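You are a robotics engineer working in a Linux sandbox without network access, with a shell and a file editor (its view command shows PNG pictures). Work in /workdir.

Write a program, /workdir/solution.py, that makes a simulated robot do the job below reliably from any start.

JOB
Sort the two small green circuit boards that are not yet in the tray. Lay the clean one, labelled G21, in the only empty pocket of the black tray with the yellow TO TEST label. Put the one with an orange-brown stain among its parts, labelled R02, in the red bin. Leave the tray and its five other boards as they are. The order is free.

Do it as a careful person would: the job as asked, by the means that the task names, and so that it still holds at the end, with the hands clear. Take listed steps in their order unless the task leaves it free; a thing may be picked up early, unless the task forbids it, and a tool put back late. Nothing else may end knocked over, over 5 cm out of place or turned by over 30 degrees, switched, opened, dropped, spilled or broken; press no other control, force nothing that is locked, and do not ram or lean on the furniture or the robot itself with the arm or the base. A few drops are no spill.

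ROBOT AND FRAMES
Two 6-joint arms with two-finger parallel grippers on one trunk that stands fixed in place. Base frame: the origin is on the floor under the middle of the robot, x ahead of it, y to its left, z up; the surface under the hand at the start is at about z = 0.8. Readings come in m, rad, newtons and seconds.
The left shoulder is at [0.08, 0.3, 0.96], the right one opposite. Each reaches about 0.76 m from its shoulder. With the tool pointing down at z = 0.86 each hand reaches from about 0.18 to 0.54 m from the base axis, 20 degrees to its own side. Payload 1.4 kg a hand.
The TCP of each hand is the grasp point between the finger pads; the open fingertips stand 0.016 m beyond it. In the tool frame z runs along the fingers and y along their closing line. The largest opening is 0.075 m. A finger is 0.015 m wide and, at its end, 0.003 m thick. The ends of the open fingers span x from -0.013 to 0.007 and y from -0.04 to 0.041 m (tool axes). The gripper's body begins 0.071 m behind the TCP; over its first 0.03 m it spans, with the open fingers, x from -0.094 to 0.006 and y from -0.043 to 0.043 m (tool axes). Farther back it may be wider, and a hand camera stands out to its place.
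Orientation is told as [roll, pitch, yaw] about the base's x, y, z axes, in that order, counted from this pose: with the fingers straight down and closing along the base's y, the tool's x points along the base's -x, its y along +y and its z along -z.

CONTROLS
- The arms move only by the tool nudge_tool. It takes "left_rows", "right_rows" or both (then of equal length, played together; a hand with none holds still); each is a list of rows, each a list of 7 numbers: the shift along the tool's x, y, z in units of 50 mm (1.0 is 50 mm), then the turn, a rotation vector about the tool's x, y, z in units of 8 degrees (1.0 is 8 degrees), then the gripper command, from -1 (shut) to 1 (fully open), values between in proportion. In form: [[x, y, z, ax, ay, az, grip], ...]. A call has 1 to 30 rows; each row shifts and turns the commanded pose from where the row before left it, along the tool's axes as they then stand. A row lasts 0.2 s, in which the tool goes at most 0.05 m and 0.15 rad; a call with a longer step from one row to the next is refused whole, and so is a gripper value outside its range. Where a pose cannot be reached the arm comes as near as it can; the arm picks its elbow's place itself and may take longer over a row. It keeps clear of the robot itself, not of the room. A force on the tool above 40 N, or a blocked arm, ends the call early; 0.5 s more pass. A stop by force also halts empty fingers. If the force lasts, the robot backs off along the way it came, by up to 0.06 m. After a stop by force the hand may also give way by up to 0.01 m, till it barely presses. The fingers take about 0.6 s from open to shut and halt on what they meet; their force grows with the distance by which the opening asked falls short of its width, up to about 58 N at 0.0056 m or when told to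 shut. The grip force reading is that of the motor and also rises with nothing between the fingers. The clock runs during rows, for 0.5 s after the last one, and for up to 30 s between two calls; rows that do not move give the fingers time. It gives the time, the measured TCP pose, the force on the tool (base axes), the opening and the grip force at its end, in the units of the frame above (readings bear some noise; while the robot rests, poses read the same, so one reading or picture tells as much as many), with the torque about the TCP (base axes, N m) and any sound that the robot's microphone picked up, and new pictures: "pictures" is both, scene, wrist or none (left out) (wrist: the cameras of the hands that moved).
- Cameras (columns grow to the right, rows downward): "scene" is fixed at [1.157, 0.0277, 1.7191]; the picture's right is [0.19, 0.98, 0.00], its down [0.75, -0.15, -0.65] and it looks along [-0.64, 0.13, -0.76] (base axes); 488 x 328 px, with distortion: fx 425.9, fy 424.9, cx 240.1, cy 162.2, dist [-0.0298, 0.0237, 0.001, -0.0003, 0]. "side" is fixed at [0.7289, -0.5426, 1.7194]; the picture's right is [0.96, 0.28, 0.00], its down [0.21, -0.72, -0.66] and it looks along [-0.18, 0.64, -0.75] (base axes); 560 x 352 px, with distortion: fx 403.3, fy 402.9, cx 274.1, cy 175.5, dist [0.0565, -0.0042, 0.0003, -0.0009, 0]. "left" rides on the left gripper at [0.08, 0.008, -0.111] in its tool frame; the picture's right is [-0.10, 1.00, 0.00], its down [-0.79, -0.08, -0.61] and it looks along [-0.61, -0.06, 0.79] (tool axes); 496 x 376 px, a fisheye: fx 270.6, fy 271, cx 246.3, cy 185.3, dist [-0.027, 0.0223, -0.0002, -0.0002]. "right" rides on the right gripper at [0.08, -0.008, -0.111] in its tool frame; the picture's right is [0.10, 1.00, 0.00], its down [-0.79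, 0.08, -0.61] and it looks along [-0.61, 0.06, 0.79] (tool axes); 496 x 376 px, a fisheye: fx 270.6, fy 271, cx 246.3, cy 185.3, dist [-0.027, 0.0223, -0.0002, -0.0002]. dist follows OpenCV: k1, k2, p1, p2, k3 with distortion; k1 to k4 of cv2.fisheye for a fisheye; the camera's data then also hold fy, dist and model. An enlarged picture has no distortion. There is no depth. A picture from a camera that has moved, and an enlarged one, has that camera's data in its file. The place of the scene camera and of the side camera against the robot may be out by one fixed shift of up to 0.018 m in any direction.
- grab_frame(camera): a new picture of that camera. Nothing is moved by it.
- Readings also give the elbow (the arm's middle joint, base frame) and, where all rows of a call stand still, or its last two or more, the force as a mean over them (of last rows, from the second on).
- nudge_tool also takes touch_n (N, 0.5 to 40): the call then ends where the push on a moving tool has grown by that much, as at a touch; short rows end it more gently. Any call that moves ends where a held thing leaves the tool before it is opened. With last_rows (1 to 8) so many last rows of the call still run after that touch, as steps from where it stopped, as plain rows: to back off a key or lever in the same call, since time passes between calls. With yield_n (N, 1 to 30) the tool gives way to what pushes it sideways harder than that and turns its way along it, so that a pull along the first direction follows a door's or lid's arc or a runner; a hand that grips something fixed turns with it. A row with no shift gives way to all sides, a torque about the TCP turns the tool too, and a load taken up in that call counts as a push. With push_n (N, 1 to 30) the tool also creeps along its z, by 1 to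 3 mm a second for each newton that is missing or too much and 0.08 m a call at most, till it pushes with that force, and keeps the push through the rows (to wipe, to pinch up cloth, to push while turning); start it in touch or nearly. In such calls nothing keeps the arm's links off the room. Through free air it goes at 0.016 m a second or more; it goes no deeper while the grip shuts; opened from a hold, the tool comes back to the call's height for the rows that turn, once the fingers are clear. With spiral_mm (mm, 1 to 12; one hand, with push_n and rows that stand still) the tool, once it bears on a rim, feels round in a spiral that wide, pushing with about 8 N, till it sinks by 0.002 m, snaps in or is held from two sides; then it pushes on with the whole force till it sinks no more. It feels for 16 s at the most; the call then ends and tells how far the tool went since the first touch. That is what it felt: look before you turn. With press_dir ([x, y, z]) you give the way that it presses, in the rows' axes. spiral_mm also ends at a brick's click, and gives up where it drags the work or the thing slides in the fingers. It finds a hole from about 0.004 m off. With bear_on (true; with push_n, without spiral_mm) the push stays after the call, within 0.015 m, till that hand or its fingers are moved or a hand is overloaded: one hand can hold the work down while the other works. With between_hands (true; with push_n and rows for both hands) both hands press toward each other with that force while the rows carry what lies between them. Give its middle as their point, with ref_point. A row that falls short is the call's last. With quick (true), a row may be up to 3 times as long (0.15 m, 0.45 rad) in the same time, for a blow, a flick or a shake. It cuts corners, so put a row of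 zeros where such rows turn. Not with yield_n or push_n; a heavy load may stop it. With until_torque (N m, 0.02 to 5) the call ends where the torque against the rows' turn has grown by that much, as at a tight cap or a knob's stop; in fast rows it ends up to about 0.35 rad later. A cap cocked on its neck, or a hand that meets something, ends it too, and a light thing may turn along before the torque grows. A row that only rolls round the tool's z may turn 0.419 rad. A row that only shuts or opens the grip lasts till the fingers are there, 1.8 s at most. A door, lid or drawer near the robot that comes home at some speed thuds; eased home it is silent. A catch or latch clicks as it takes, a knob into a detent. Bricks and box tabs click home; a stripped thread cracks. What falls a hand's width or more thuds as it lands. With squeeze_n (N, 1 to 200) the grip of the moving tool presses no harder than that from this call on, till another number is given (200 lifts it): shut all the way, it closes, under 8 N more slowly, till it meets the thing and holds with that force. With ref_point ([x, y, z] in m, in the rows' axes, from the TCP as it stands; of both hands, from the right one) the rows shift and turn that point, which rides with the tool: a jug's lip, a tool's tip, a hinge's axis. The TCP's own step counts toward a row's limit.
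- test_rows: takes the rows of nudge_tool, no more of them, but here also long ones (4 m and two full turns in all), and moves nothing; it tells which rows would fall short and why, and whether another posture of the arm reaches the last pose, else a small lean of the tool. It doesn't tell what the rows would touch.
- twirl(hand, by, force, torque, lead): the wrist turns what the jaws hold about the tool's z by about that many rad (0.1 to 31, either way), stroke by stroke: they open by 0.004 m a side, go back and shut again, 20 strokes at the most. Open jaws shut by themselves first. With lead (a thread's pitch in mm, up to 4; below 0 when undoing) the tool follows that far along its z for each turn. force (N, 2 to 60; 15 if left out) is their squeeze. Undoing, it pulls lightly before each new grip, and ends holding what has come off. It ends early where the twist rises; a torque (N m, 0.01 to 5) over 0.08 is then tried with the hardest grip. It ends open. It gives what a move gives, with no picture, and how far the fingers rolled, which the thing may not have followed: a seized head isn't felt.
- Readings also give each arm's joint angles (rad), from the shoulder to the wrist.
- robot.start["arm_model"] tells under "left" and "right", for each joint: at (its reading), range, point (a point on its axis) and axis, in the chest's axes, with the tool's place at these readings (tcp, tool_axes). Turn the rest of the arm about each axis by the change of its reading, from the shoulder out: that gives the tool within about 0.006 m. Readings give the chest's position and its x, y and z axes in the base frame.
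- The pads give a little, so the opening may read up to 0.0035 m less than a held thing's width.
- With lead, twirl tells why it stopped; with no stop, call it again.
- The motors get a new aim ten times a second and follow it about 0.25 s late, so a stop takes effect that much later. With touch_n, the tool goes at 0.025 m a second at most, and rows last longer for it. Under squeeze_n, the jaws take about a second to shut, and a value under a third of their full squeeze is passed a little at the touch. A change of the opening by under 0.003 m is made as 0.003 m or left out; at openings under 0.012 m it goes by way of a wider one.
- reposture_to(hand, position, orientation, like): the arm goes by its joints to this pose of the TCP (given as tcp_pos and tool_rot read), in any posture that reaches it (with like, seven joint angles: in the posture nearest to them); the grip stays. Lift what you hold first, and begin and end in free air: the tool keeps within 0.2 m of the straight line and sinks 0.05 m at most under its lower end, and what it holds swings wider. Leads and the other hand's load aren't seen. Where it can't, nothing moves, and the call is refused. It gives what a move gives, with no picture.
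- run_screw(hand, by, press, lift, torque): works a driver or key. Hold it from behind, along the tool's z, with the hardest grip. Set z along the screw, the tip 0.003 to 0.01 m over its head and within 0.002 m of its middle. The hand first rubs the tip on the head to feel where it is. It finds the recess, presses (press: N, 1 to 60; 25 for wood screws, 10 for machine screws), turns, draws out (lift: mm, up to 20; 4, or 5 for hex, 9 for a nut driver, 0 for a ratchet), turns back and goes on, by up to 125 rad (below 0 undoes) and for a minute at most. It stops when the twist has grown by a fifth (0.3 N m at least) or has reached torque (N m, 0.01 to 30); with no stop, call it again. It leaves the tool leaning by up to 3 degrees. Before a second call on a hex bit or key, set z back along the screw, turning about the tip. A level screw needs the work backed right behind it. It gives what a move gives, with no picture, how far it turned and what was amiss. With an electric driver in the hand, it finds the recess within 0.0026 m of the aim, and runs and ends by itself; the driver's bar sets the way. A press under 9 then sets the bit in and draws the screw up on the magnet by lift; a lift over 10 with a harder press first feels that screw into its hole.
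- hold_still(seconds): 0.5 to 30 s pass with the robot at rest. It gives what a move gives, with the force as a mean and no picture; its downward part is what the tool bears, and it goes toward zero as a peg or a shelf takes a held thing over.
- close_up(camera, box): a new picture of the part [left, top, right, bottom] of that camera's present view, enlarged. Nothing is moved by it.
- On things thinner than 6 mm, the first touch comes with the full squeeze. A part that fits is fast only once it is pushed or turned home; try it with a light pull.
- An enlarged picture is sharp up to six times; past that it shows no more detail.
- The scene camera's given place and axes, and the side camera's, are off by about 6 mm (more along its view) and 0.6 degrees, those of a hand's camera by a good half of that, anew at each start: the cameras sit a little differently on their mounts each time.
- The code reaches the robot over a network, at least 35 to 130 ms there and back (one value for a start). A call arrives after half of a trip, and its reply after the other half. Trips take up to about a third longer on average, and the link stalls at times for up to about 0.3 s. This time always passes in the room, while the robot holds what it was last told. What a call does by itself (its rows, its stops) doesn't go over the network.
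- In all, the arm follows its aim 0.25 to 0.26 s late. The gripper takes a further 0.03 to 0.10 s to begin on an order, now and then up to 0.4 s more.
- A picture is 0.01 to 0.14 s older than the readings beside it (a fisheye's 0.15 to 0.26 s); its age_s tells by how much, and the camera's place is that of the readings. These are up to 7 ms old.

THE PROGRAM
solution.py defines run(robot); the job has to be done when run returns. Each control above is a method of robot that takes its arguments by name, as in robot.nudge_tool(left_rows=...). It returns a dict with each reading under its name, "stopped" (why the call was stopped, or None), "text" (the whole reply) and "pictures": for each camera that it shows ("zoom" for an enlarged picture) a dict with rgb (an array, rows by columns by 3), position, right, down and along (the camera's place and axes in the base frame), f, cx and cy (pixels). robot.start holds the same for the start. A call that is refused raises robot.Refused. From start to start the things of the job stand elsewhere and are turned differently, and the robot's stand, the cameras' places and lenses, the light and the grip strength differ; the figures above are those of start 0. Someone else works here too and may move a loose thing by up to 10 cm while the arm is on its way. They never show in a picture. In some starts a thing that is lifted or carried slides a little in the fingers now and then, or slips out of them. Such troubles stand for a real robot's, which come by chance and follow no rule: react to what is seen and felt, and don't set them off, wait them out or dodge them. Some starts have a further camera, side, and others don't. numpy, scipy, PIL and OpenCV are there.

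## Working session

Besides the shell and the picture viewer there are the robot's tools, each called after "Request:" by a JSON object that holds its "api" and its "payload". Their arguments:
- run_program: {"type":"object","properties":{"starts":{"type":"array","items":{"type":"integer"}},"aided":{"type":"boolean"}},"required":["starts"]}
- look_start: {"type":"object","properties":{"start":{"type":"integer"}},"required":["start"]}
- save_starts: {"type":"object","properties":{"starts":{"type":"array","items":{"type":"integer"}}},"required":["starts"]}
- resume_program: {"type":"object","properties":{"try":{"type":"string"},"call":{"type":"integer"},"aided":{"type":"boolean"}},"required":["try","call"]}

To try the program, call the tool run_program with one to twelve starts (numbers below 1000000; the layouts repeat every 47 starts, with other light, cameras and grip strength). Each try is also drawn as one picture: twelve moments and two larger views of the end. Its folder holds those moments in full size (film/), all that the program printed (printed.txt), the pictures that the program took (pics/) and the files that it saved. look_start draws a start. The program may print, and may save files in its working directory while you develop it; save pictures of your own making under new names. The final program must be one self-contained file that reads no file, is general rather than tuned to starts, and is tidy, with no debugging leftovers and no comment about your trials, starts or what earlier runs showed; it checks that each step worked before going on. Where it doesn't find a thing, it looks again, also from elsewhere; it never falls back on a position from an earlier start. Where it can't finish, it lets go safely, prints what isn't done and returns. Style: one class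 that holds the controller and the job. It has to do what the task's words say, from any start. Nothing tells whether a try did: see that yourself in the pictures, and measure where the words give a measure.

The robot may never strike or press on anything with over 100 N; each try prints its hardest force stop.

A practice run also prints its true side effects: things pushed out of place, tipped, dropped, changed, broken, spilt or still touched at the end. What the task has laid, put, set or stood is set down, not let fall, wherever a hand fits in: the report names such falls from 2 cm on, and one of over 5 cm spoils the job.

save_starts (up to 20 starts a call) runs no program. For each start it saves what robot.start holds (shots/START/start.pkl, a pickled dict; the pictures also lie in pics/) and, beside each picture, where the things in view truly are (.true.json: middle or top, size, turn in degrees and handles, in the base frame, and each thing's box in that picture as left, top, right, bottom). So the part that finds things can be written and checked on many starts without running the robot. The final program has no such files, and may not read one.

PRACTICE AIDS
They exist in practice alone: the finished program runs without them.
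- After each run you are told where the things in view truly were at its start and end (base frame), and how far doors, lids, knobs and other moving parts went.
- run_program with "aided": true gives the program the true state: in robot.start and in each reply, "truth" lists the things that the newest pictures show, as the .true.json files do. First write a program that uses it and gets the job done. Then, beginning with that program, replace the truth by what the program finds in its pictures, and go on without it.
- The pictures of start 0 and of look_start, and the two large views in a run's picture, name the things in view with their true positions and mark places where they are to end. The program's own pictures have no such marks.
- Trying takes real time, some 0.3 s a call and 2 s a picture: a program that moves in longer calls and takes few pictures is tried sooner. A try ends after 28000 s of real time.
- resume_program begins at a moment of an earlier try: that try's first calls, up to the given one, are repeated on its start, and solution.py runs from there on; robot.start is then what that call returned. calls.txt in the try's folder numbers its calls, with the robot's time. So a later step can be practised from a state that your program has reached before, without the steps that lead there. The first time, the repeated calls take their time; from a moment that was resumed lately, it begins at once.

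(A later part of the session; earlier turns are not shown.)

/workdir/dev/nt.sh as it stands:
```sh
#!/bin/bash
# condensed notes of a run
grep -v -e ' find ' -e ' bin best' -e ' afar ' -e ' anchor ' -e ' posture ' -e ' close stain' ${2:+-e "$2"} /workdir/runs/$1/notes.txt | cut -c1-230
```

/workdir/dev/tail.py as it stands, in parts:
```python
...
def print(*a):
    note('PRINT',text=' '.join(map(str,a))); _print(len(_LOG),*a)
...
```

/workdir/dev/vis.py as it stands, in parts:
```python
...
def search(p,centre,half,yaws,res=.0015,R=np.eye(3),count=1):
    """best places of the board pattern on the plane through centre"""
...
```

Request:
{"api": "run_program", "payload": {"starts": [55,56,59,60,61,62,63,64,65,66,67,68], "aided": true}}

```text
start 55: the program ran to its end; ended at 223 s after 157 calls; force stops 0; side effects: none; picture: runs/023_start55/film.png
truly, at the start (base frame, m): circuit board middle [0.518, 0.021, 0.808], turned 21.0 degrees; feed tray free pocket top [0.496, -0.166, 0.832], turned 180.0 degrees; circuit board middle [0.407, 0.302, 0.805], turned -4.0 degrees; reject bin middle [0.563, 0.335, 0.862], turned -10.0 degrees; circuit board middle [0.497, -0.27, 0.837], turned 180.0 degrees; circuit board middle [0.57, -0.269, 0.837], turned -180.0 degrees; small board tray middle [0.57, -0.218, 0.832], turned 180.0 degrees; circuit board middle [0.57, -0.166, 0.837], turned 180.0 degrees; circuit board middle [0.643, -0.269, 0.837], turned -180.0 degrees; circuit board middle [0.644, -0.167, 0.837], turned 180.0 degrees; rework mat middle [0.48, 0.032, 0.801], turned -180.0 degrees; nest brush middle [0.72, 0.43, 0.824], turned -168.0 degrees; near tester start button middle [0.602, -0.682, 0.931], slid to -0.0 (shut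 0.0, open 0.004)
truly, at the end (base frame, m): circuit board middle [0.497, -0.165, 0.837], turned 179.0 degrees; feed tray free pocket top [0.496, -0.166, 0.832], turned -180.0 degrees; circuit board middle [0.567, 0.329, 0.809], turned -92.0 degrees; reject bin middle [0.563, 0.335, 0.863], turned -10.0 degrees; circuit board middle [0.497, -0.27, 0.837], turned 180.0 degrees; circuit board middle [0.57, -0.27, 0.837], turned -180.0 degrees; near tester start button middle [0.602, -0.682, 0.931], slid to -0.0 (shut 0.0, open 0.004); small board tray middle [0.57, -0.218, 0.832], turned -180.0 degrees
truly, parts that move: near tester start button slides from 0 (shut) to 4 (open) mm: -0 at the start, -0 to -0 on the way, -0 at the end; tray clamp air switch turns from 0 (shut) to 90 (open) degrees: 0 at the start, 0 to 0 on the way, 0 at the end
31 Trouble: the board slipped out of the fingers.
calls 158 pictures 82 real 350 s cpu 48

start 56: the program ran to its end; ended at 229 s after 194 calls; force stops 0; side effects: none; picture: runs/023_start56/film.png
truly, at the start (base frame, m): circuit board middle [0.699, 0.079, 0.808], turned -139.0 degrees; feed tray free pocket top [0.666, -0.148, 0.832], turned 180.0 degrees; circuit board middle [0.588, 0.253, 0.805], turned -44.0 degrees; reject bin middle [0.821, 0.279, 0.862], turned 116.0 degrees; circuit board middle [0.667, -0.252, 0.837], turned 180.0 degrees; circuit board middle [0.74, -0.251, 0.837], turned -180.0 degrees; small board tray middle [0.74, -0.2, 0.832], turned 180.0 degrees; rework mat middle [0.65, 0.05, 0.801], turned 180.0 degrees; nest brush middle [0.72, 0.48, 0.824], turned -168.0 degrees; circuit board middle [0.74, -0.148, 0.837], turned 180.0 degrees; near tester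 start button middle [0.602, -0.632, 0.931], slid to -0.0 (shut 0.0, open 0.004); near tester power switch middle [0.666, -0.623, 0.936], turned to 90.0 degrees (shut 0.0, open 90.0); circuit board middle [0.813, -0.251, 0.837], turned -180.0 degrees; near tester reset button middle [0.602, -0.678, 0.931], slid to -0.0 (shut 0.0, open 0.004); circuit board middle [0.814, -0.149, 0.837], turned 180.0 degrees
truly, at the end (base frame, m): circuit board middle [0.665, -0.149, 0.837], turned -180.0 degrees; feed tray free pocket top [0.667, -0.15, 0.832], turned -180.0 degrees; circuit board middle [0.808, 0.253, 0.809], turned -55.0 degrees; reject bin middle [0.821, 0.279, 0.863], turned 116.0 degrees; near tester start button middle [0.602, -0.632, 0.931], slid to -0.0 (shut 0.0, open 0.004); near tester reset button middle [0.602, -0.678, 0.931], slid to -0.0 (shut 0.0, open 0.004)
truly, parts that move: near tester start button slides from 0 (shut) to 4 (open) mm: -0 at the start, -0 to -0 on the way, -0 at the end; near tester power switch turns from 0 (shut) to 90 (open) degrees: 90 at the start, 90 to 90 on the way, 90 at the end; near tester reset button slides from 0 (shut) to 4 (open) mm: -0 at the start, -0 to -0 on the way, -0 at the end; main switch turns from 0 (shut) to 90 (open) degrees: 90 at the start, 90 to 90 on the way, 90 at the end; tray clamp air switch turns from 0 (shut) to 90 (open) degrees: 0 at the start, 0 to 0 on the way, 0 at the end; near tester probe nest slides from 0 (shut) to 4 (open) mm: -0 at the start, -0 to -0 on the way, -0 at the end; spray bottle trigger turns from 0 (shut) to 20 (open) degrees: -0 at the start, -0 to -0 on the way, -0 at the end
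calls 195 pictures 112 real 369 s cpu 43

start 59: the program ran to its end; ended at 153 s after 105 calls; force stops 0; side effects: none; picture: runs/023_start59/film.png
truly, at the start (base frame, m): circuit board middle [0.517, -0.085, 0.808], turned 166.0 degrees; feed tray free pocket top [0.546, -0.302, 0.832], turned 180.0 degrees; circuit board middle [0.427, 0.091, 0.805], turned 173.0 degrees; reject bin middle [0.801, 0.067, 0.862], turned 119.0 degrees; circuit board middle [0.547, -0.406, 0.837], turned 180.0 degrees; circuit board middle [0.62, -0.302, 0.837], turned 180.0 degrees; small board tray middle [0.62, -0.354, 0.832], turned 180.0 degrees; rework mat middle [0.53, -0.104, 0.801], turned 180.0 degrees; circuit board middle [0.62, -0.405, 0.837], turned -180.0 degrees; circuit board middle [0.694, -0.303, 0.837], turned 180.0 degrees; circuit board middle [0.693, -0.405, 0.837], turned -180.0 degrees; nest brush middle [0.77, 0.38, 0.824], turned -168.0 degrees
truly, at the end (base frame, m): circuit board middle [0.548, -0.3, 0.837], turned -180.0 degrees; feed tray free pocket top [0.546, -0.303, 0.832], turned -180.0 degrees; circuit board middle [0.821, 0.091, 0.809], turned -109.0 degrees; reject bin middle [0.801, 0.067, 0.863], turned 119.0 degrees; circuit board middle [0.547, -0.406, 0.837], turned -180.0 degrees; circuit board middle [0.62, -0.406, 0.837], turned -180.0 degrees; small board tray middle [0.62, -0.355, 0.832], turned -180.0 degrees; circuit board middle [0.621, -0.302, 0.837], turned 180.0 degrees
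truly, parts that move: near tester start button slides from 0 (shut) to 4 (open) mm: -0 at the start, -0 to -0 on the way, -0 at the end; near tester power switch turns from 0 (shut) to 90 (open) degrees: 90 at the start, 90 to 90 on the way, 90 at the end; tray clamp air switch turns from 0 (shut) to 90 (open) degrees: 0 at the start, 0 to 0 on the way, 0 at the end
calls 106 pictures 58 real 243 s cpu 29

start 60: the program ran to its end; ended at 222 s after 153 calls; force stops 0; side effects: none; picture: runs/023_start60/film.png
truly, at the start (base frame, m): circuit board middle [0.646, 0.005, 0.808], turned -143.0 degrees; feed tray free pocket top [0.617, -0.148, 0.832], turned 180.0 degrees; circuit board middle [0.427, 0.324, 0.805], turned 157.0 degrees; reject bin middle [0.649, 0.321, 0.862], turned 88.0 degrees; circuit board middle [0.618, -0.252, 0.837], turned 180.0 degrees; circuit board middle [0.691, -0.251, 0.837], turned -180.0 degrees; small board tray middle [0.691, -0.2, 0.832], turned 180.0 degrees; rework mat middle [0.601, 0.05, 0.801], turned -180.0 degrees; circuit board middle [0.691, -0.148, 0.837], turned 180.0 degrees; circuit board middle [0.764, -0.251, 0.837], turned -180.0 degrees; circuit board middle [0.765, -0.149, 0.837], turned 180.0 degrees; nest brush middle [0.77, 0.48, 0.824], turned -168.0 degrees; near tester start button middle [0.652, -0.632, 0.931], slid to -0.0 (shut 0.0, open 0.004)
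truly, at the end (base frame, m): circuit board middle [0.618, -0.146, 0.837], turned 180.0 degrees; feed tray free pocket top [0.617, -0.148, 0.832], turned 180.0 degrees; circuit board middle [0.667, 0.329, 0.809], turned -9.0 degrees; reject bin middle [0.649, 0.321, 0.863], turned 88.0 degrees; near tester start button middle [0.652, -0.632, 0.931], slid to -0.0 (shut 0.0, open 0.004)
truly, parts that move: near tester start button slides from 0 (shut) to 4 (open) mm: -0 at the start, -0 to -0 on the way, -0 at the end; main switch turns from 0 (shut) to 90 (open) degrees: 90 at the start, 90 to 90 on the way, 90 at the end; tray clamp air switch turns from 0 (shut) to 90 (open) degrees: 0 at the start, 0 to 0 on the way, 0 at the end; near tester reset button slides from 0 (shut) to 4 (open) mm: -0 at the start, -0 to -0 on the way, -0 at the end; near tester power switch turns from 0 (shut) to 90 (open) degrees: 90 at the start, 90 to 90 on the way, 90 at the end
calls 154 pictures 79 real 344 s cpu 44

start 61: the program ran to its end; ended at 255 s after 172 calls; force stops 0; side effects: none; picture: runs/023_start61/film.png
truly, at the start (base frame, m): circuit board middle [0.359, -0.043, 0.808], turned -7.0 degrees; feed tray free pocket top [0.446, -0.213, 0.832], turned 180.0 degrees; circuit board middle [0.375, 0.233, 0.805], turned -123.0 degrees; reject bin middle [0.608, 0.218, 0.862], turned 87.0 degrees; circuit board middle [0.447, -0.317, 0.837], turned 180.0 degrees; circuit board middle [0.52, -0.316, 0.837], turned -180.0 degrees; small board tray middle [0.52, -0.265, 0.832], turned 180.0 degrees; circuit board middle [0.52, -0.213, 0.837], turned 180.0 degrees; circuit board middle [0.593, -0.316, 0.837], turned -180.0 degrees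; circuit board middle [0.594, -0.214, 0.837], turned 180.0 degrees; nest brush middle [0.67, 0.38, 0.824], turned -168.0 degrees; rework mat middle [0.43, -0.015, 0.801], turned 180.0 degrees; sponge middle [0.83, 0.38, 0.816]
truly, at the end (base frame, m): circuit board middle [0.446, -0.212, 0.837], turned -180.0 degrees; feed tray free pocket top [0.446, -0.213, 0.832], turned -180.0 degrees; circuit board middle [0.582, 0.226, 0.809], turned 9.0 degrees; reject bin middle [0.608, 0.218, 0.863], turned 87.0 degrees; circuit board middle [0.447, -0.317, 0.837], turned 180.0 degrees; circuit board middle [0.52, -0.317, 0.837], turned -180.0 degrees; small board tray middle [0.52, -0.265, 0.832], turned -180.0 degrees; near tester start button middle [0.552, -0.732, 0.931], slid to -0.0 (shut 0.0, open 0.004); circuit board middle [0.52, -0.213, 0.837], turned 180.0 degrees; circuit board middle [0.593, -0.317, 0.837], turned -179.0 degrees
truly, parts that move: near tester start button slides from 0 (shut) to 4 (open) mm: -0 at the start, -0 to -0 on the way, -0 at the end; near tester reset button slides from 0 (shut) to 4 (open) mm: -0 at the start, -0 to -0 on the way, -0 at the end
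63 Trouble: the board is not where it was.
114 Trouble: the board slipped out of the fingers.
calls 173 pictures 91 real 392 s cpu 59

start 62: the program ran to its end; ended at 210 s after 136 calls; force stops 0; side effects: none; picture: runs/023_start62/film.png
truly, at the start (base frame, m): circuit board middle [0.586, -0.007, 0.808], turned 41.0 degrees; feed tray free pocket top [0.593, -0.148, 0.832], turned 180.0 degrees; circuit board middle [0.409, 0.273, 0.805], turned -85.0 degrees; reject bin middle [0.672, 0.305, 0.862], turned 61.0 degrees; circuit board middle [0.594, -0.252, 0.837], turned 180.0 degrees; circuit board middle [0.667, -0.251, 0.837], turned -180.0 degrees; small board tray middle [0.667, -0.2, 0.832], turned 180.0 degrees; circuit board middle [0.667, -0.148, 0.837], turned 180.0 degrees; rework mat middle [0.577, 0.05, 0.801], turned -180.0 degrees; nest brush middle [0.67, 0.48, 0.824], turned -168.0 degrees; circuit board middle [0.74, -0.251, 0.837], turned -180.0 degrees; near tester start button middle [0.552, -0.632, 0.931], slid to -0.0 (shut 0.0, open 0.004); circuit board middle [0.741, -0.149, 0.837], turned 180.0 degrees; near tester power switch middle [0.616, -0.623, 0.936], turned to 90.0 degrees (shut 0.0, open 90.0); near tester reset button middle [0.552, -0.678, 0.931], slid to -0.0 (shut 0.0, open 0.004)
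truly, at the end (base frame, m): circuit board middle [0.594, -0.149, 0.837], turned -180.0 degrees; feed tray free pocket top [0.593, -0.149, 0.832], turned -180.0 degrees; circuit board middle [0.662, 0.306, 0.809], turned -17.0 degrees; reject bin middle [0.672, 0.305, 0.863], turned 61.0 degrees; near tester start button middle [0.552, -0.632, 0.931], slid to -0.0 (shut 0.0, open 0.004); near tester reset button middle [0.552, -0.678, 0.931], slid to -0.0 (shut 0.0, open 0.004); near tester power switch middle [0.616, -0.623, 0.936], turned to 90.0 degrees (shut 0.0, open 90.0); circuit board middle [0.594, -0.253, 0.837], turned -180.0 degrees
truly, parts that move: near tester start button slides from 0 (shut) to 4 (open) mm: -0 at the start, -0 to -0 on the way, -0 at the end; near tester power switch turns from 0 (shut) to 90 (open) degrees: 90 at the start, 90 to 90 on the way, 90 at the end; near tester reset button slides from 0 (shut) to 4 (open) mm: -0 at the start, -0 to -0 on the way, -0 at the end; main switch turns from 0 (shut) to 90 (open) degrees: 90 at the start, 90 to 90 on the way, 90 at the end; tray clamp air switch turns from 0 (shut) to 90 (open) degrees: 0 at the start, 0 to 0 on the way, 0 at the end; near tester probe nest slides from 0 (shut) to 4 (open) mm: -0 at the start, -0 to -0 on the way, -0 at the end
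calls 137 pictures 69 real 320 s cpu 44

start 63: the program ran to its end; ended at 135 s after 101 calls; force stops 0; side effects: none; picture: runs/023_start63/film.png
truly, at the start (base frame, m): circuit board middle [0.522, -0.09, 0.808], turned 132.0 degrees; feed tray free pocket top [0.54, -0.298, 0.832], turned 180.0 degrees; circuit board middle [0.426, 0.197, 0.805], turned -71.0 degrees; reject bin middle [0.681, 0.155, 0.862], turned -67.0 degrees; circuit board middle [0.541, -0.402, 0.837], turned 180.0 degrees; circuit board middle [0.614, -0.298, 0.837], turned 180.0 degrees; small board tray middle [0.614, -0.35, 0.832], turned 180.0 degrees; nest brush middle [0.62, 0.33, 0.824], turned -168.0 degrees; circuit board middle [0.614, -0.401, 0.837], turned -180.0 degrees; rework mat middle [0.524, -0.1, 0.801], turned 180.0 degrees; circuit board middle [0.688, -0.299, 0.837], turned 180.0 degrees; circuit board middle [0.687, -0.401, 0.837], turned -180.0 degrees; sponge middle [0.78, 0.33, 0.816]
truly, at the end (base frame, m): circuit board middle [0.541, -0.297, 0.837], turned 179.0 degrees; feed tray free pocket top [0.54, -0.299, 0.832], turned -180.0 degrees; circuit board middle [0.641, 0.136, 0.809], turned -157.0 degrees; reject bin middle [0.681, 0.155, 0.863], turned -67.0 degrees; circuit board middle [0.541, -0.402, 0.837], turned -180.0 degrees; circuit board middle [0.614, -0.402, 0.837], turned -180.0 degrees; near tester start button middle [0.502, -0.782, 0.931], slid to -0.0 (shut 0.0, open 0.004); small board tray middle [0.614, -0.351, 0.832], turned -180.0 degrees; circuit board middle [0.614, -0.299, 0.837], turned 180.0 degrees; nest brush middle [0.62, 0.33, 0.824], turned -168.0 degrees; near tester power switch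 middle [0.566, -0.773, 0.936], turned to 90.0 degrees (shut 0.0, open 90.0); near tester reset button middle [0.502, -0.828, 0.931], slid to -0.0 (shut 0.0, open 0.004)
truly, parts that move: near tester start button slides from 0 (shut) to 4 (open) mm: -0 at the start, -0 to -0 on the way, -0 at the end; near tester power switch turns from 0 (shut) to 90 (open) degrees: 90 at the start, 90 to 90 on the way, 90 at the end; near tester reset button slides from 0 (shut) to 4 (open) mm: -0 at the start, -0 to -0 on the way, -0 at the end; main switch turns from 0 (shut) to 90 (open) degrees: 90 at the start, 90 to 90 on the way, 90 at the end; tray clamp air switch turns from 0 (shut) to 90 (open) degrees: 0 at the start, 0 to 0 on the way, 0 at the end; spray bottle trigger turns from 0 (shut) to 20 (open) degrees: -0 at the start, -0 to -0 on the way, -0 at the end; near tester probe nest slides from 0 (shut) to 4 (open) mm: -0 at the start, -0 to -0 on the way, -0 at the end
calls 102 pictures 58 real 234 s cpu 30

start 64: the program ran to its end; ended at 204 s after 147 calls; force stops 0; side effects: none; picture: runs/023_start64/film.png
truly, at the start (base frame, m): circuit board middle [0.511, 0.155, 0.808], turned -7.0 degrees; feed tray free pocket top [0.496, -0.109, 0.832], turned 180.0 degrees; circuit board middle [0.473, 0.275, 0.805], turned 106.0 degrees; reject bin middle [0.677, 0.274, 0.862], turned 89.0 degrees; circuit board middle [0.497, -0.213, 0.837], turned 180.0 degrees; circuit board middle [0.57, -0.212, 0.837], turned -180.0 degrees; small board tray middle [0.57, -0.161, 0.832], turned 180.0 degrees; rework mat middle [0.48, 0.089, 0.801], turned 180.0 degrees; circuit board middle [0.57, -0.109, 0.837], turned 180.0 degrees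; circuit board middle [0.643, -0.212, 0.837], turned -180.0 degrees; circuit board middle [0.644, -0.11, 0.837], turned 180.0 degrees; nest brush middle [0.72, 0.43, 0.824], turned -168.0 degrees; near tester start button middle [0.602, -0.682, 0.931], slid to -0.0 (shut 0.0, open 0.004)
truly, at the end (base frame, m): circuit board middle [0.498, -0.11, 0.837], turned 180.0 degrees; feed tray free pocket top [0.496, -0.11, 0.832], turned -180.0 degrees; circuit board middle [0.777, 0.27, 0.809], turned -99.0 degrees; reject bin middle [0.755, 0.265, 0.863], turned 89.0 degrees; circuit board middle [0.497, -0.213, 0.837], turned -180.0 degrees; circuit board middle [0.57, -0.213, 0.837], turned -180.0 degrees
truly, parts that move: near tester start button slides from 0 (shut) to 4 (open) mm: -0 at the start, -0 to -0 on the way, -0 at the end; near tester reset button slides from 0 (shut) to 4 (open) mm: -0 at the start, -0 to -0 on the way, -0 at the end; main switch turns from 0 (shut) to 90 (open) degrees: 90 at the start, 90 to 90 on the way, 90 at the end; tray clamp air switch turns from 0 (shut) to 90 (open) degrees: 0 at the start, 0 to 0 on the way, 0 at the end
calls 148 pictures 79 real 325 s cpu 43

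start 65: the program ran to its end; ended at 245 s after 165 calls; force stops 0; side effects: none; picture: runs/023_start65/film.png
truly, at the start (base frame, m): circuit board middle [0.661, 0.011, 0.808], turned -113.0 degrees; feed tray free pocket top [0.599, -0.198, 0.832], turned 180.0 degrees; circuit board middle [0.542, 0.249, 0.805], turned -37.0 degrees; reject bin middle [0.768, 0.28, 0.862], turned 176.0 degrees; circuit board middle [0.6, -0.302, 0.837], turned 180.0 degrees; circuit board middle [0.673, -0.301, 0.837], turned -180.0 degrees; small board tray middle [0.673, -0.25, 0.832], turned 180.0 degrees; circuit board middle [0.673, -0.198, 0.837], turned 180.0 degrees; circuit board middle [0.746, -0.301, 0.837], turned -180.0 degrees; rework mat middle [0.583, 0.0, 0.801], turned 180.0 degrees; circuit board middle [0.747, -0.199, 0.837], turned 180.0 degrees; nest brush middle [0.77, 0.43, 0.824], turned -168.0 degrees
truly, at the end (base frame, m): circuit board middle [0.599, -0.197, 0.837], turned 180.0 degrees; feed tray free pocket top [0.599, -0.198, 0.832], turned -180.0 degrees; circuit board middle [0.779, 0.326, 0.809], turned 65.0 degrees; reject bin middle [0.768, 0.28, 0.863], turned 176.0 degrees; circuit board middle [0.6, -0.302, 0.837], turned 180.0 degrees
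truly, parts that move: main switch turns from 0 (shut) to 90 (open) degrees: 90 at the start, 90 to 90 on the way, 90 at the end; tray clamp air switch turns from 0 (shut) to 90 (open) degrees: 0 at the start, 0 to 0 on the way, 0 at the end; spray bottle trigger turns from 0 (shut) to 20 (open) degrees: -0 at the start, -0 to -0 on the way, -0 at the end; near tester start button slides from 0 (shut) to 4 (open) mm: -0 at the start, -0 to -0 on the way, -0 at the end; near tester reset button slides from 0 (shut) to 4 (open) mm: -0 at the start, -0 to -0 on the way, -0 at the end
29 Trouble: the board is not where it was.
calls 166 pictures 85 real 360 s cpu 46

start 66: the program ran to its end; ended at 231 s after 159 calls; force stops 0; side effects: none; picture: runs/023_start66/film.png
truly, at the start (base frame, m): circuit board middle [0.418, 0.065, 0.808], turned -130.0 degrees; feed tray free pocket top [0.496, -0.097, 0.832], turned 180.0 degrees; circuit board middle [0.466, 0.252, 0.805], turned -25.0 degrees; reject bin middle [0.708, 0.305, 0.862], turned -83.0 degrees; circuit board middle [0.497, -0.201, 0.837], turned 180.0 degrees; circuit board middle [0.57, -0.2, 0.837], turned -180.0 degrees; rework mat middle [0.48, 0.101, 0.801], turned 180.0 degrees; small board tray middle [0.57, -0.149, 0.832], turned 180.0 degrees; circuit board middle [0.643, -0.2, 0.837], turned -180.0 degrees; circuit board middle [0.57, -0.097, 0.837], turned 180.0 degrees; circuit board middle [0.644, -0.098, 0.837], turned 180.0 degrees; nest brush middle [0.72, 0.48, 0.824], turned -168.0 degrees; near tester start button middle [0.602, -0.632, 0.931], slid to -0.0 (shut 0.0, open 0.004); near tester power switch middle [0.666, -0.623, 0.936], turned to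 90.0 degrees (shut 0.0, open 90.0); near tester reset button middle [0.602, -0.678, 0.931], slid to -0.0 (shut 0.0, open 0.004)
truly, at the end (base frame, m): circuit board middle [0.497, -0.097, 0.837], turned 179.0 degrees; feed tray free pocket top [0.496, -0.097, 0.832], turned -180.0 degrees; circuit board middle [0.673, 0.301, 0.809], turned 161.0 degrees; reject bin middle [0.708, 0.305, 0.863], turned -83.0 degrees; near tester start button middle [0.602, -0.632, 0.931], slid to -0.0 (shut 0.0, open 0.004); circuit board middle [0.497, -0.201, 0.837], turned 180.0 degrees; near tester reset button middle [0.602, -0.678, 0.931], slid to -0.0 (shut 0.0, open 0.004)
truly, parts that move: near tester start button slides from 0 (shut) to 4 (open) mm: -0 at the start, -0 to -0 on the way, -0 at the end; near tester power switch turns from 0 (shut) to 90 (open) degrees: 90 at the start, 90 to 90 on the way, 90 at the end; near tester reset button slides from 0 (shut) to 4 (open) mm: -0 at the start, -0 to -0 on the way, -0 at the end; main switch turns from 0 (shut) to 90 (open) degrees: 90 at the start, 90 to 90 on the way, 90 at the end; spray bottle trigger turns from 0 (shut) to 20 (open) degrees: -0 at the start, -0 to -0 on the way, -0 at the end
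70 Trouble: the board is not where it was.
calls 160 pictures 84 real 351 s cpu 43

start 67: the program ran to its end; ended at 323 s after 216 calls; force stops 0; side effects: none; picture: runs/023_start67/film.png
truly, at the start (base frame, m): circuit board middle [0.62, -0.082, 0.808], turned -17.0 degrees; feed tray free pocket top [0.546, -0.256, 0.832], turned 180.0 degrees; circuit board middle [0.449, 0.149, 0.805], turned 84.0 degrees; reject bin middle [0.777, 0.175, 0.862], turned 115.0 degrees; circuit board middle [0.547, -0.36, 0.837], turned 180.0 degrees; small board tray middle [0.62, -0.308, 0.832], turned 180.0 degrees; circuit board middle [0.62, -0.256, 0.837], turned 180.0 degrees; circuit board middle [0.62, -0.359, 0.837], turned -180.0 degrees; rework mat middle [0.53, -0.058, 0.801], turned -180.0 degrees; circuit board middle [0.694, -0.257, 0.837], turned 180.0 degrees; circuit board middle [0.693, -0.359, 0.837], turned -180.0 degrees; nest brush middle [0.77, 0.43, 0.824], turned -168.0 degrees
truly, at the end (base frame, m): circuit board middle [0.547, -0.256, 0.837], turned -180.0 degrees; feed tray free pocket top [0.547, -0.257, 0.832], turned -180.0 degrees; circuit board middle [0.793, 0.187, 0.809], turned -84.0 degrees; reject bin middle [0.777, 0.175, 0.863], turned 115.0 degrees; circuit board middle [0.547, -0.361, 0.837], turned -180.0 degrees; circuit board middle [0.62, -0.36, 0.837], turned -180.0 degrees; small board tray middle [0.62, -0.309, 0.832], turned -180.0 degrees
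truly, parts that move: near tester start button slides from 0 (shut) to 4 (open) mm: -0 at the start, -0 to -0 on the way, -0 at the end; near tester power switch turns from 0 (shut) to 90 (open) degrees: 90 at the start, 90 to 90 on the way, 90 at the end; tray clamp air switch turns from 0 (shut) to 90 (open) degrees: 0 at the start, 0 to 0 on the way, 0 at the end
35 Trouble: the board slipped out of the fingers.
62 Trouble: the board slipped out of the fingers.
159 Trouble: the board slipped out of the fingers.
calls 217 pictures 108 real 432 s cpu 62

start 68: the program ran to its end; ended at 222 s after 154 calls; force stops 0; side effects: none; picture: runs/023_start68/film.png
truly, at the start (base frame, m): circuit board middle [0.501, -0.025, 0.808], turned -27.0 degrees; feed tray free pocket top [0.496, -0.234, 0.832], turned 180.0 degrees; circuit board middle [0.423, 0.17, 0.805], turned 118.0 degrees; reject bin middle [0.74, 0.201, 0.862], turned -21.0 degrees; circuit board middle [0.497, -0.338, 0.837], turned 180.0 degrees; small board tray middle [0.57, -0.286, 0.832], turned 180.0 degrees; circuit board middle [0.57, -0.337, 0.837], turned -180.0 degrees; circuit board middle [0.57, -0.234, 0.837], turned 180.0 degrees; circuit board middle [0.643, -0.337, 0.837], turned -180.0 degrees; circuit board middle [0.644, -0.235, 0.837], turned 180.0 degrees; rework mat middle [0.48, -0.036, 0.801], turned 180.0 degrees; nest brush middle [0.72, 0.43, 0.824], turned -168.0 degrees; near tester start button middle [0.602, -0.682, 0.931], slid to -0.0 (shut 0.0, open 0.004)
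truly, at the end (base frame, m): circuit board middle [0.499, -0.234, 0.837], turned 180.0 degrees; feed tray free pocket top [0.496, -0.235, 0.832], turned -180.0 degrees; circuit board middle [0.73, 0.208, 0.809], turned -131.0 degrees; reject bin middle [0.74, 0.201, 0.863], turned -21.0 degrees; circuit board middle [0.497, -0.338, 0.837], turned -180.0 degrees; circuit board middle [0.57, -0.338, 0.837], turned -180.0 degrees; near tester start button middle [0.602, -0.682, 0.931], slid to -0.0 (shut 0.0, open 0.004); small board tray middle [0.57, -0.287, 0.832], turned -180.0 degrees; near tester reset button middle [0.602, -0.728, 0.931], slid to -0.0 (shut 0.0, open 0.004); circuit board middle [0.571, -0.234, 0.837], turned 180.0 degrees
truly, parts that move: near tester start button slides from 0 (shut) to 4 (open) mm: -0 at the start, -0 to -0 on the way, -0 at the end; near tester reset button slides from 0 (shut) to 4 (open) mm: -0 at the start, -0 to -0 on the way, -0 at the end; near tester power switch turns from 0 (shut) to 90 (open) degrees: 90 at the start, 90 to 90 on the way, 90 at the end; near tester probe nest slides from 0 (shut) to 4 (open) mm: -0 at the start, -0 to -0 on the way, -0 at the end; tray clamp air switch turns from 0 (shut) to 90 (open) degrees: 0 at the start, 0 to 0 on the way, 0 at the end
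64 Trouble: the board is not where it was.
calls 155 pictures 82 real 359 s cpu 53
```

```bash
cd /workdir/dev; python - <<'EOF'
import re,glob,collections,numpy as np
for f in sorted(glob.glob('../runs/02[23]_*/notes.txt')):
    L=open(f).read().splitlines(); out=[]; last=None; pend=False
    for l in L:
        m=re.search(r'located board=<(\S+) (\S+)',l)
        if m:
            p=np.array(list(map(float,m.groups())))
            if pend: out.append('moved %.0f mm'%(1e3*np.linalg.norm(p-last))); pend=False
            last=p
        if 'not where it was' in l: pend=True
    c=collections.Counter(l.split()[1] for l in L if len(l.split())>1)
    print(f.split('/')[2],{k:c[k] for k in c if k in('lowered','lower','line','lineup','seated','insert','HEARD')},out)
print(c)
EOF
./nt.sh 023_start56 | awk '$1>=125' | cut -c1-180
```

```text
022_start39 {'seated': 1} []
022_start47 {'seated': 1} ['moved 63 mm']
022_start48 {'seated': 1} ['moved 96 mm']
022_start51 {'seated': 1} []
022_start52 {'seated': 1} []
022_start53 {'seated': 1} []
022_start54 {'seated': 1} []
022_start55 {'seated': 1} ['moved 2 mm', 'moved 10 mm']
022_start56 {'HEARD': 1, 'seated': 1} ['moved 80 mm']
022_start57 {'seated': 1} []
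022_start58 {'HEARD': 1, 'seated': 1} ['moved 45 mm']
022_start86 {'seated': 1} ['moved 55 mm']
023_start55 {'seated': 1} []
023_start56 {'HEARD': 1, 'seated': 1} []
023_start59 {'HEARD': 1, 'seated': 1} []
023_start60 {'seated': 1} []
023_start61 {'seated': 1} ['moved 77 mm']
023_start62 {'seated': 1} []
023_start63 {'seated': 1} []
023_start64 {'seated': 1} []
023_start65 {'seated': 1} ['moved 96 mm']
023_start66 {'seated': 1} ['moved 94 mm']
023_start67 {'seated': 1} []
023_start68 {'seated': 1} ['moved 66 mm']
Counter({'find': 58, 'travel': 22, 'bin': 16, 'cell': 14, 'pick': 11, 'approach': 9, 'afar': 8, 'posture': 7, 'tray': 6, 'fingers': 5, 'load': 5, 'sight': 5, 'close': 4, 'located': 4, 'straddle': 4, 'cells': 4, 'closed': 3, 'plan': 3, 'lined': 3, 'anchor': 2, 'grip': 1, 'release': 1, 'released': 1, 'covered': 1, 'PRINT': 1, 'down': 1, 'seated': 1})
125 cell i=1
125 cells rest={2:(0.2 -0.2 0.0|-0.1 0.1 0.3) 0:(-0.1 0.1 -0.0|0.1 0.1 0.1)} off=(-5.5 -4.1 8.7|-2.2 1.3 -2.4)
126 sight offset=(0.8 1.6 20.0|0.5 1.0 0.8) true=[ 2. -1. 27.] y-180.0 t0
126 lined offsets=[1.94 20.9] aim=<0.6657 -0.1491 0.8380 y-178.7 t1.2> pocket=(-0.5 2.6 2.5|0.4 0.7 -0.6)
128 approach err=(-0.3 -1.6 -0.5|-0.3 0.0 0.2) lag=[-0 13 -4 -3 -4 0]
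129 cell i=2 off=(0.3 -0.1 -0.4|0.0 -0.1 0.2)
130 cell i=5
131 cell i=0 off=(0.1 -0.1 0.0|-0.1 -0.0 0.0)
132 cell i=3
133 cell i=1
133 cells rest={2:(-0.1 -0.1 -0.0|-0.0 -0.1 0.2) 0:(0.1 0.0 0.0|0.0 -0.2 -0.0)} off=(-5.2 -4.2 8.4|-2.2 1.1 -2.3)
134 sight offset=(0.1 1.5 11.3|0.6 0.2 0.1) true=[ 2. -1. 19.] y180.0 t1
134 lined offsets=[1.67 11.7] aim=<0.6655 -0.1492 0.8380 y-178.7 t1.3> pocket=(0.2 -0.3 -0.6|-0.0 -0.3 0.1)
136 approach err=(-0.1 1.1 -0.7|0.2 -0.2 -0.3) lag=[-2 16 -14 8 -7 -6]
137 cell i=2 off=(-0.1 0.3 0.2|0.0 0.1 0.1)
138 cell i=5
139 cell i=0 off=(0.2 -0.1 -0.1|-0.1 0.2 -0.1)
140 cell i=3
141 cell i=1
141 cells rest={2:(0.2 -0.1 0.0|-0.0 0.1 0.2) 0:(-0.2 0.1 -0.0|0.0 0.0 0.1)} off=(-5.3 -4.1 8.6|-2.2 1.3 -2.5)
142 sight offset=(0.4 -1.1 11.3|-0.2 0.3 -0.2) true=[ 2. -4. 19.] y179.0 t1
142 lined offsets=[1.25 11.6] aim=<0.6659 -0.1492 0.8381 y-178.7 t1.3> pocket=(0.1 0.3 0.4|-0.0 0.2 -0.1)
144 sight offset=(-1.6 -2.3 4.0|-0.4 1.1 -0.3) true=[-1. -4. 12.] y179.0 t1
144 down aside=2.43 above=4.78 lead=(-2.5 -0.9 -10.3|-0.3 1.3 0.4)
146 sight offset=(-3.1 -2.9 4.0|-0.7 1.4 -0.1) true=[-3. -5. 12.] y179.0 t1
146 down aside=3.17 above=5.21 lead=(-3.7 -1.0 -14.6|-0.6 1.6 0.2)
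148 load off=(2.9 -0.5 -1.5|-0.0 -0.3 -0.6) gap=24.1
149 sight offset=(2.6 -1.4 35.3|-0.3 -2.4 0.0) true=[ 5. -2. 42.] y179.0 t3
151 approach err=(-1.4 -0.7 -2.6|0.0 0.7 0.2) lag=[0 11 -9 -3 -1 -3]
152 cell i=2 off=(-0.3 0.0 -0.1|0.1 -0.1 0.3)
153 cell i=5
154 cell i=0 off=(-0.1 0.1 0.0|-0.0 -0.1 0.1)
155 cell i=3
156 cell i=1 off=(2.0 -1.0 -1.6|-0.2 -0.1 1.1)
156 cells rest={2:(0.4 -0.9 0.1|0.5 0.2 -0.3) 0:(0.3 -0.1 0.3|0.6 0.1 -0.5) 1:(-0.7 1.0 -0.4|0.8 0.2 0.4)} off=(-4.6 -4.9 7.9|-1.7 1.4 -1.8)
157 sight offset=(1.0 -0.6 23.2|0.8 -0.1 -0.5) true=[ 4.  0. 30.] y179.0 t1
157 lined offsets=[1.38 23.8] aim=<0.6646 -0.1525 0.8377 y-178.2 t1.5> pocket=(0.1 -1.7 -0.1|0.6 0.0 0.6)
159 approach err=(2.8 0.2 7.4|0.1 -0.8 -0.3) lag=[-1 15 5 -8 -6 -7]
160 cell i=2 off=(-0.6 1.1 0.3|-0.5 -0.1 -0.3)
161 cell i=5
162 cell i=0 off=(-0.2 -0.0 0.4|-0.5 -0.0 -0.5)
163 cell i=3
164 cell i=1 off=(2.7 -2.6 -1.7|-0.9 -0.3 0.4)
164 cells rest={2:(1.0 -1.8 0.1|0.9 0.3 -0.6) 0:(0.6 -0.3 0.5|1.0 0.2 -0.8) 1:(-1.7 2.2 -0.7|1.4 0.5 0.1)} off=(-3.9 -5.6 7.6|-1.2 1.5 -1.5)
165 sight offset=(-2.5 -1.7 19.1|0.2 0.8 -0.4) true=[-1.  1. 26.] y180.0 t1
165 lined offsets=[2.98 19.6] aim=<0.6650 -0.1533 0.8379 y-178.2 t1.5> pocket=(0.5 -1.1 0.4|0.5 0.2 0.3)
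167 approach err=(-0.7 -0.1 -3.4|-0.2 0.3 0.3) lag=[-0 11 2 -6 -4 -1]
168 cell i=2 off=(-0.8 1.6 -0.0|-0.9 -0.3 -0.6)
169 cell i=5
170 cell i=0 off=(-0.5 0.4 0.4|-1.0 -0.2 -0.8)
171 cell i=3
172 cell i=1
172 cells rest={2:(0.1 -0.1 -0.0|-0.0 0.0 0.2) 0:(-0.1 0.1 0.0|0.0 -0.1 0.0)} off=(-5.3 -4.1 8.5|-2.2 1.3 -2.3)
173 sight offset=(1.3 2.5 8.2|-0.6 -0.7 1.1) true=[ 4.  2. 15.] y-180.0 t2
173 lined offsets=[2 8.83] aim=<0.6652 -0.1520 0.8380 y-178.6 t1.1> pocket=(-0.7 2.5 -0.4|-1.0 -0.3 -0.8)
176 approach err=(-0.1 -0.1 0.9|0.1 -0.2 -0.1) lag=[-0 16 -5 0 -4 -3]
177 cell i=2 off=(-0.1 0.2 -0.0|0.0 -0.0 0.2)
178 cell i=5
179 cell i=0 off=(-0.0 -0.0 0.2|-0.0 0.1 0.0)
180 cell i=3
181 cell i=1
181 cells rest={2:(0.0 -0.1 -0.0|-0.0 -0.1 0.2) 0:(-0.0 0.1 0.0|0.0 -0.2 0.0)} off=(-5.3 -4.0 8.5|-2.2 1.1 -2.3)
182 sight offset=(-0.5 1.2 14.5|-0.3 0.1 0.2) true=[ 2.  1. 21.] y179.0 t1
182 lined offsets=[0.766 14.1] aim=<0.6649 -0.1513 0.8371 y-178.9 t1.0> pocket=(-0.0 0.1 -0.1|0.0 -0.1 0.0)
184 sight offset=(1.3 1.8 1.8|-0.3 -0.2 0.3) true=[2. 1. 6.] y179.0 t1
184 down aside=1.92 above=2.09 lead=(-0.7 0.8 -7.7|-0.1 0.6 0.3)
186 travel hand=right way=0 swing=[0.05 0] room=0.0281 cost=1.03
189 cell i=2 off=(0.9 -0.1 -0.9|0.4 0.3 -0.4)
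190 cell i=5 off=(0.7 -0.5 -1.8|0.6 0.4 -0.1)
191 cell i=0 off=(0.5 -1.0 -1.0|0.4 0.4 -0.5)
191 cells rest={2:(-0.1 -0.4 -0.0|0.2 -0.2 -0.3) 5:(-0.2 0.1 -0.1|0.0 -0.3 0.1) 0:(0.3 0.3 0.0|0.1 -0.3 -0.3)} off=(-4.4 -5.5 8.5|-2.1 1.0 -1.6)
192 seated offset=(2.6 -0.5 0.4|0.0 -0.3 -0.1) worst=[2.65 0.537 0.545] true=[ 2. -1.  5.] y-180.0 t0
192 travel hand=left way=0 swing=[0 0] room=0.0584 cost=1.94
```

```bash
cd /workdir/dev; python build.py final; cd ..; awk 'length>120{print FILENAME": "FNR}' solution.py; grep -nE "note\(|#DBG|truth|pickle|open\(|imwrite" solution.py; grep -n "def look_for_tray" -A34 solution.py; grep -n "def straddle" -A25 solution.py; md5sum solution.py
```

```text
1471 lines
unused: []
1046:    def look_for_tray(self, spot, marks):
1047-        """The tray's pose by a look at the spot, and the cells in which no board is seen; None if there is no tray."""
1048-        hand = 'right' if spot[1] < 0.1 else 'left'
1049-        picture = self.look_down(hand, spot, 0.1, marks)
1050-        guesses = [board for board in flat_boards(picture, pose((*spot, SEAT)), (.2, .2))
1051-                   if lies_in_tray(picture, board)]
1052-        layouts = tray_layouts([board for _, board in self.confirmed(hand, guesses)])
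1053-        if not layouts:
1054-            return None, []
1055-        filled = self.random.choice(layouts)
1056-        return level(self.levelled(picture, tray_pose(filled)), SEAT), [i for i in range(len(CELLS)) if i not in filled]
1057-
1058-    def find_tray(self):
1059-        """Find the tray by its five boards, and with them the empty pocket."""
1060-        seen = [onto_height(picture, board, SEAT)[:2, 3] for picture in self.overview.values()
1061-                for board in flat_boards(picture, *WORKSPACE, 0.75) if lies_in_tray(picture, board)]
1062-        looks = [(np.mean(seen, 0), seen)] if seen else []
1063-        for spot, marks in looks + [(spot, []) for spot in SCAN[::-1]]:
1064-            for _ in range(3):
1065-                tray, vacant = self.look_for_tray(spot, marks)
1066-                if tray is None:
1067-                    break
1068-                if self.empty_cell is None and len(vacant) == 1:
1069-                    self.empty_cell = vacant[0]
1070-                if self.empty_cell is not None and vacant in ([], [self.empty_cell]):
1071-                    self.tray, self.tray_views, self.tray_lost = tray, self.overview, False
1072-                    self.front = min(self.front, tray[0, 3] - TRAY_HALF[0] + 0.04)
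1073-                    return
1074-                spot, marks = tray[:2, 3], placed(tray, np.r_[CELLS, CELLS[2 * vacant]])[:, :2]
1075-        raise RuntimeError('the tray with its five boards is not to be seen')
1076-
1077-    def cell_of(self, board, play=PITCH / 2):
1078-        """The index of the tray's cell that the board lies in, or None."""
1079-        local = inv(self.tray) @ board
1080-        inside = np.flatnonzero((np.abs(local[:2, 3] - CELLS[:, :2]) < play).all(1))
1222:    def straddle(self, hand, board, grip):
1223-        """Bring the open fingers down round the board by sight; gives its pose, or None if they don't get there."""
1224-        room = self.clearance(hand, joints(hand, board @ grip.pose)[0], grip.opening)[0]
1225-        cramped = room < 0.02 or self.tray_distance(board[:3, 3]) < 0.02
1226-        height, pushed, stalls = np.inf, False, 0
1227-        for _ in range(9):
1228-            target = board @ grip.pose
1229-            error = step_between(target, self.tool(hand))
1230-            height, before = error[:3] @ board[:3, 2], height
1231-            centred = (abs(error[:3] @ target[:3, 1]) < (grip.opening - grip.width) / 2 - 0.003
1232-                       and norm(error[:3] @ board[:3, :2]) < 0.006 and norm(error[3:]) < np.radians(4))
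1233-            if centred and (height < (2.3 if pushed else 1.3) * MM or before - 0.5 * MM < height < 3.5 * MM):
1234-                return board
1235-            stalls += before < 0.03 and height > (0.006 if pushed else 0.019)
1236-            if stalls > (0 if cramped else 2):
1237-                break
1238-            pushed = centred and height < 0.018
1239-            if pushed:
1240-                self.rise(hand, -height - 0.003, board[:3, 2])
1241-            else:
1242-                self.approach(hand, board @ raised(grip.pose, 0.013))
1243-            board = self.see_board(hand, board)
1244-        return None
1245-
1246-    def pick(self, hand, board, grip):
1247-        """Take the board with that grip, lift it, and see that it has come along."""
6ea7805dd16c77dd53608482feecf2a5  solution.py
```

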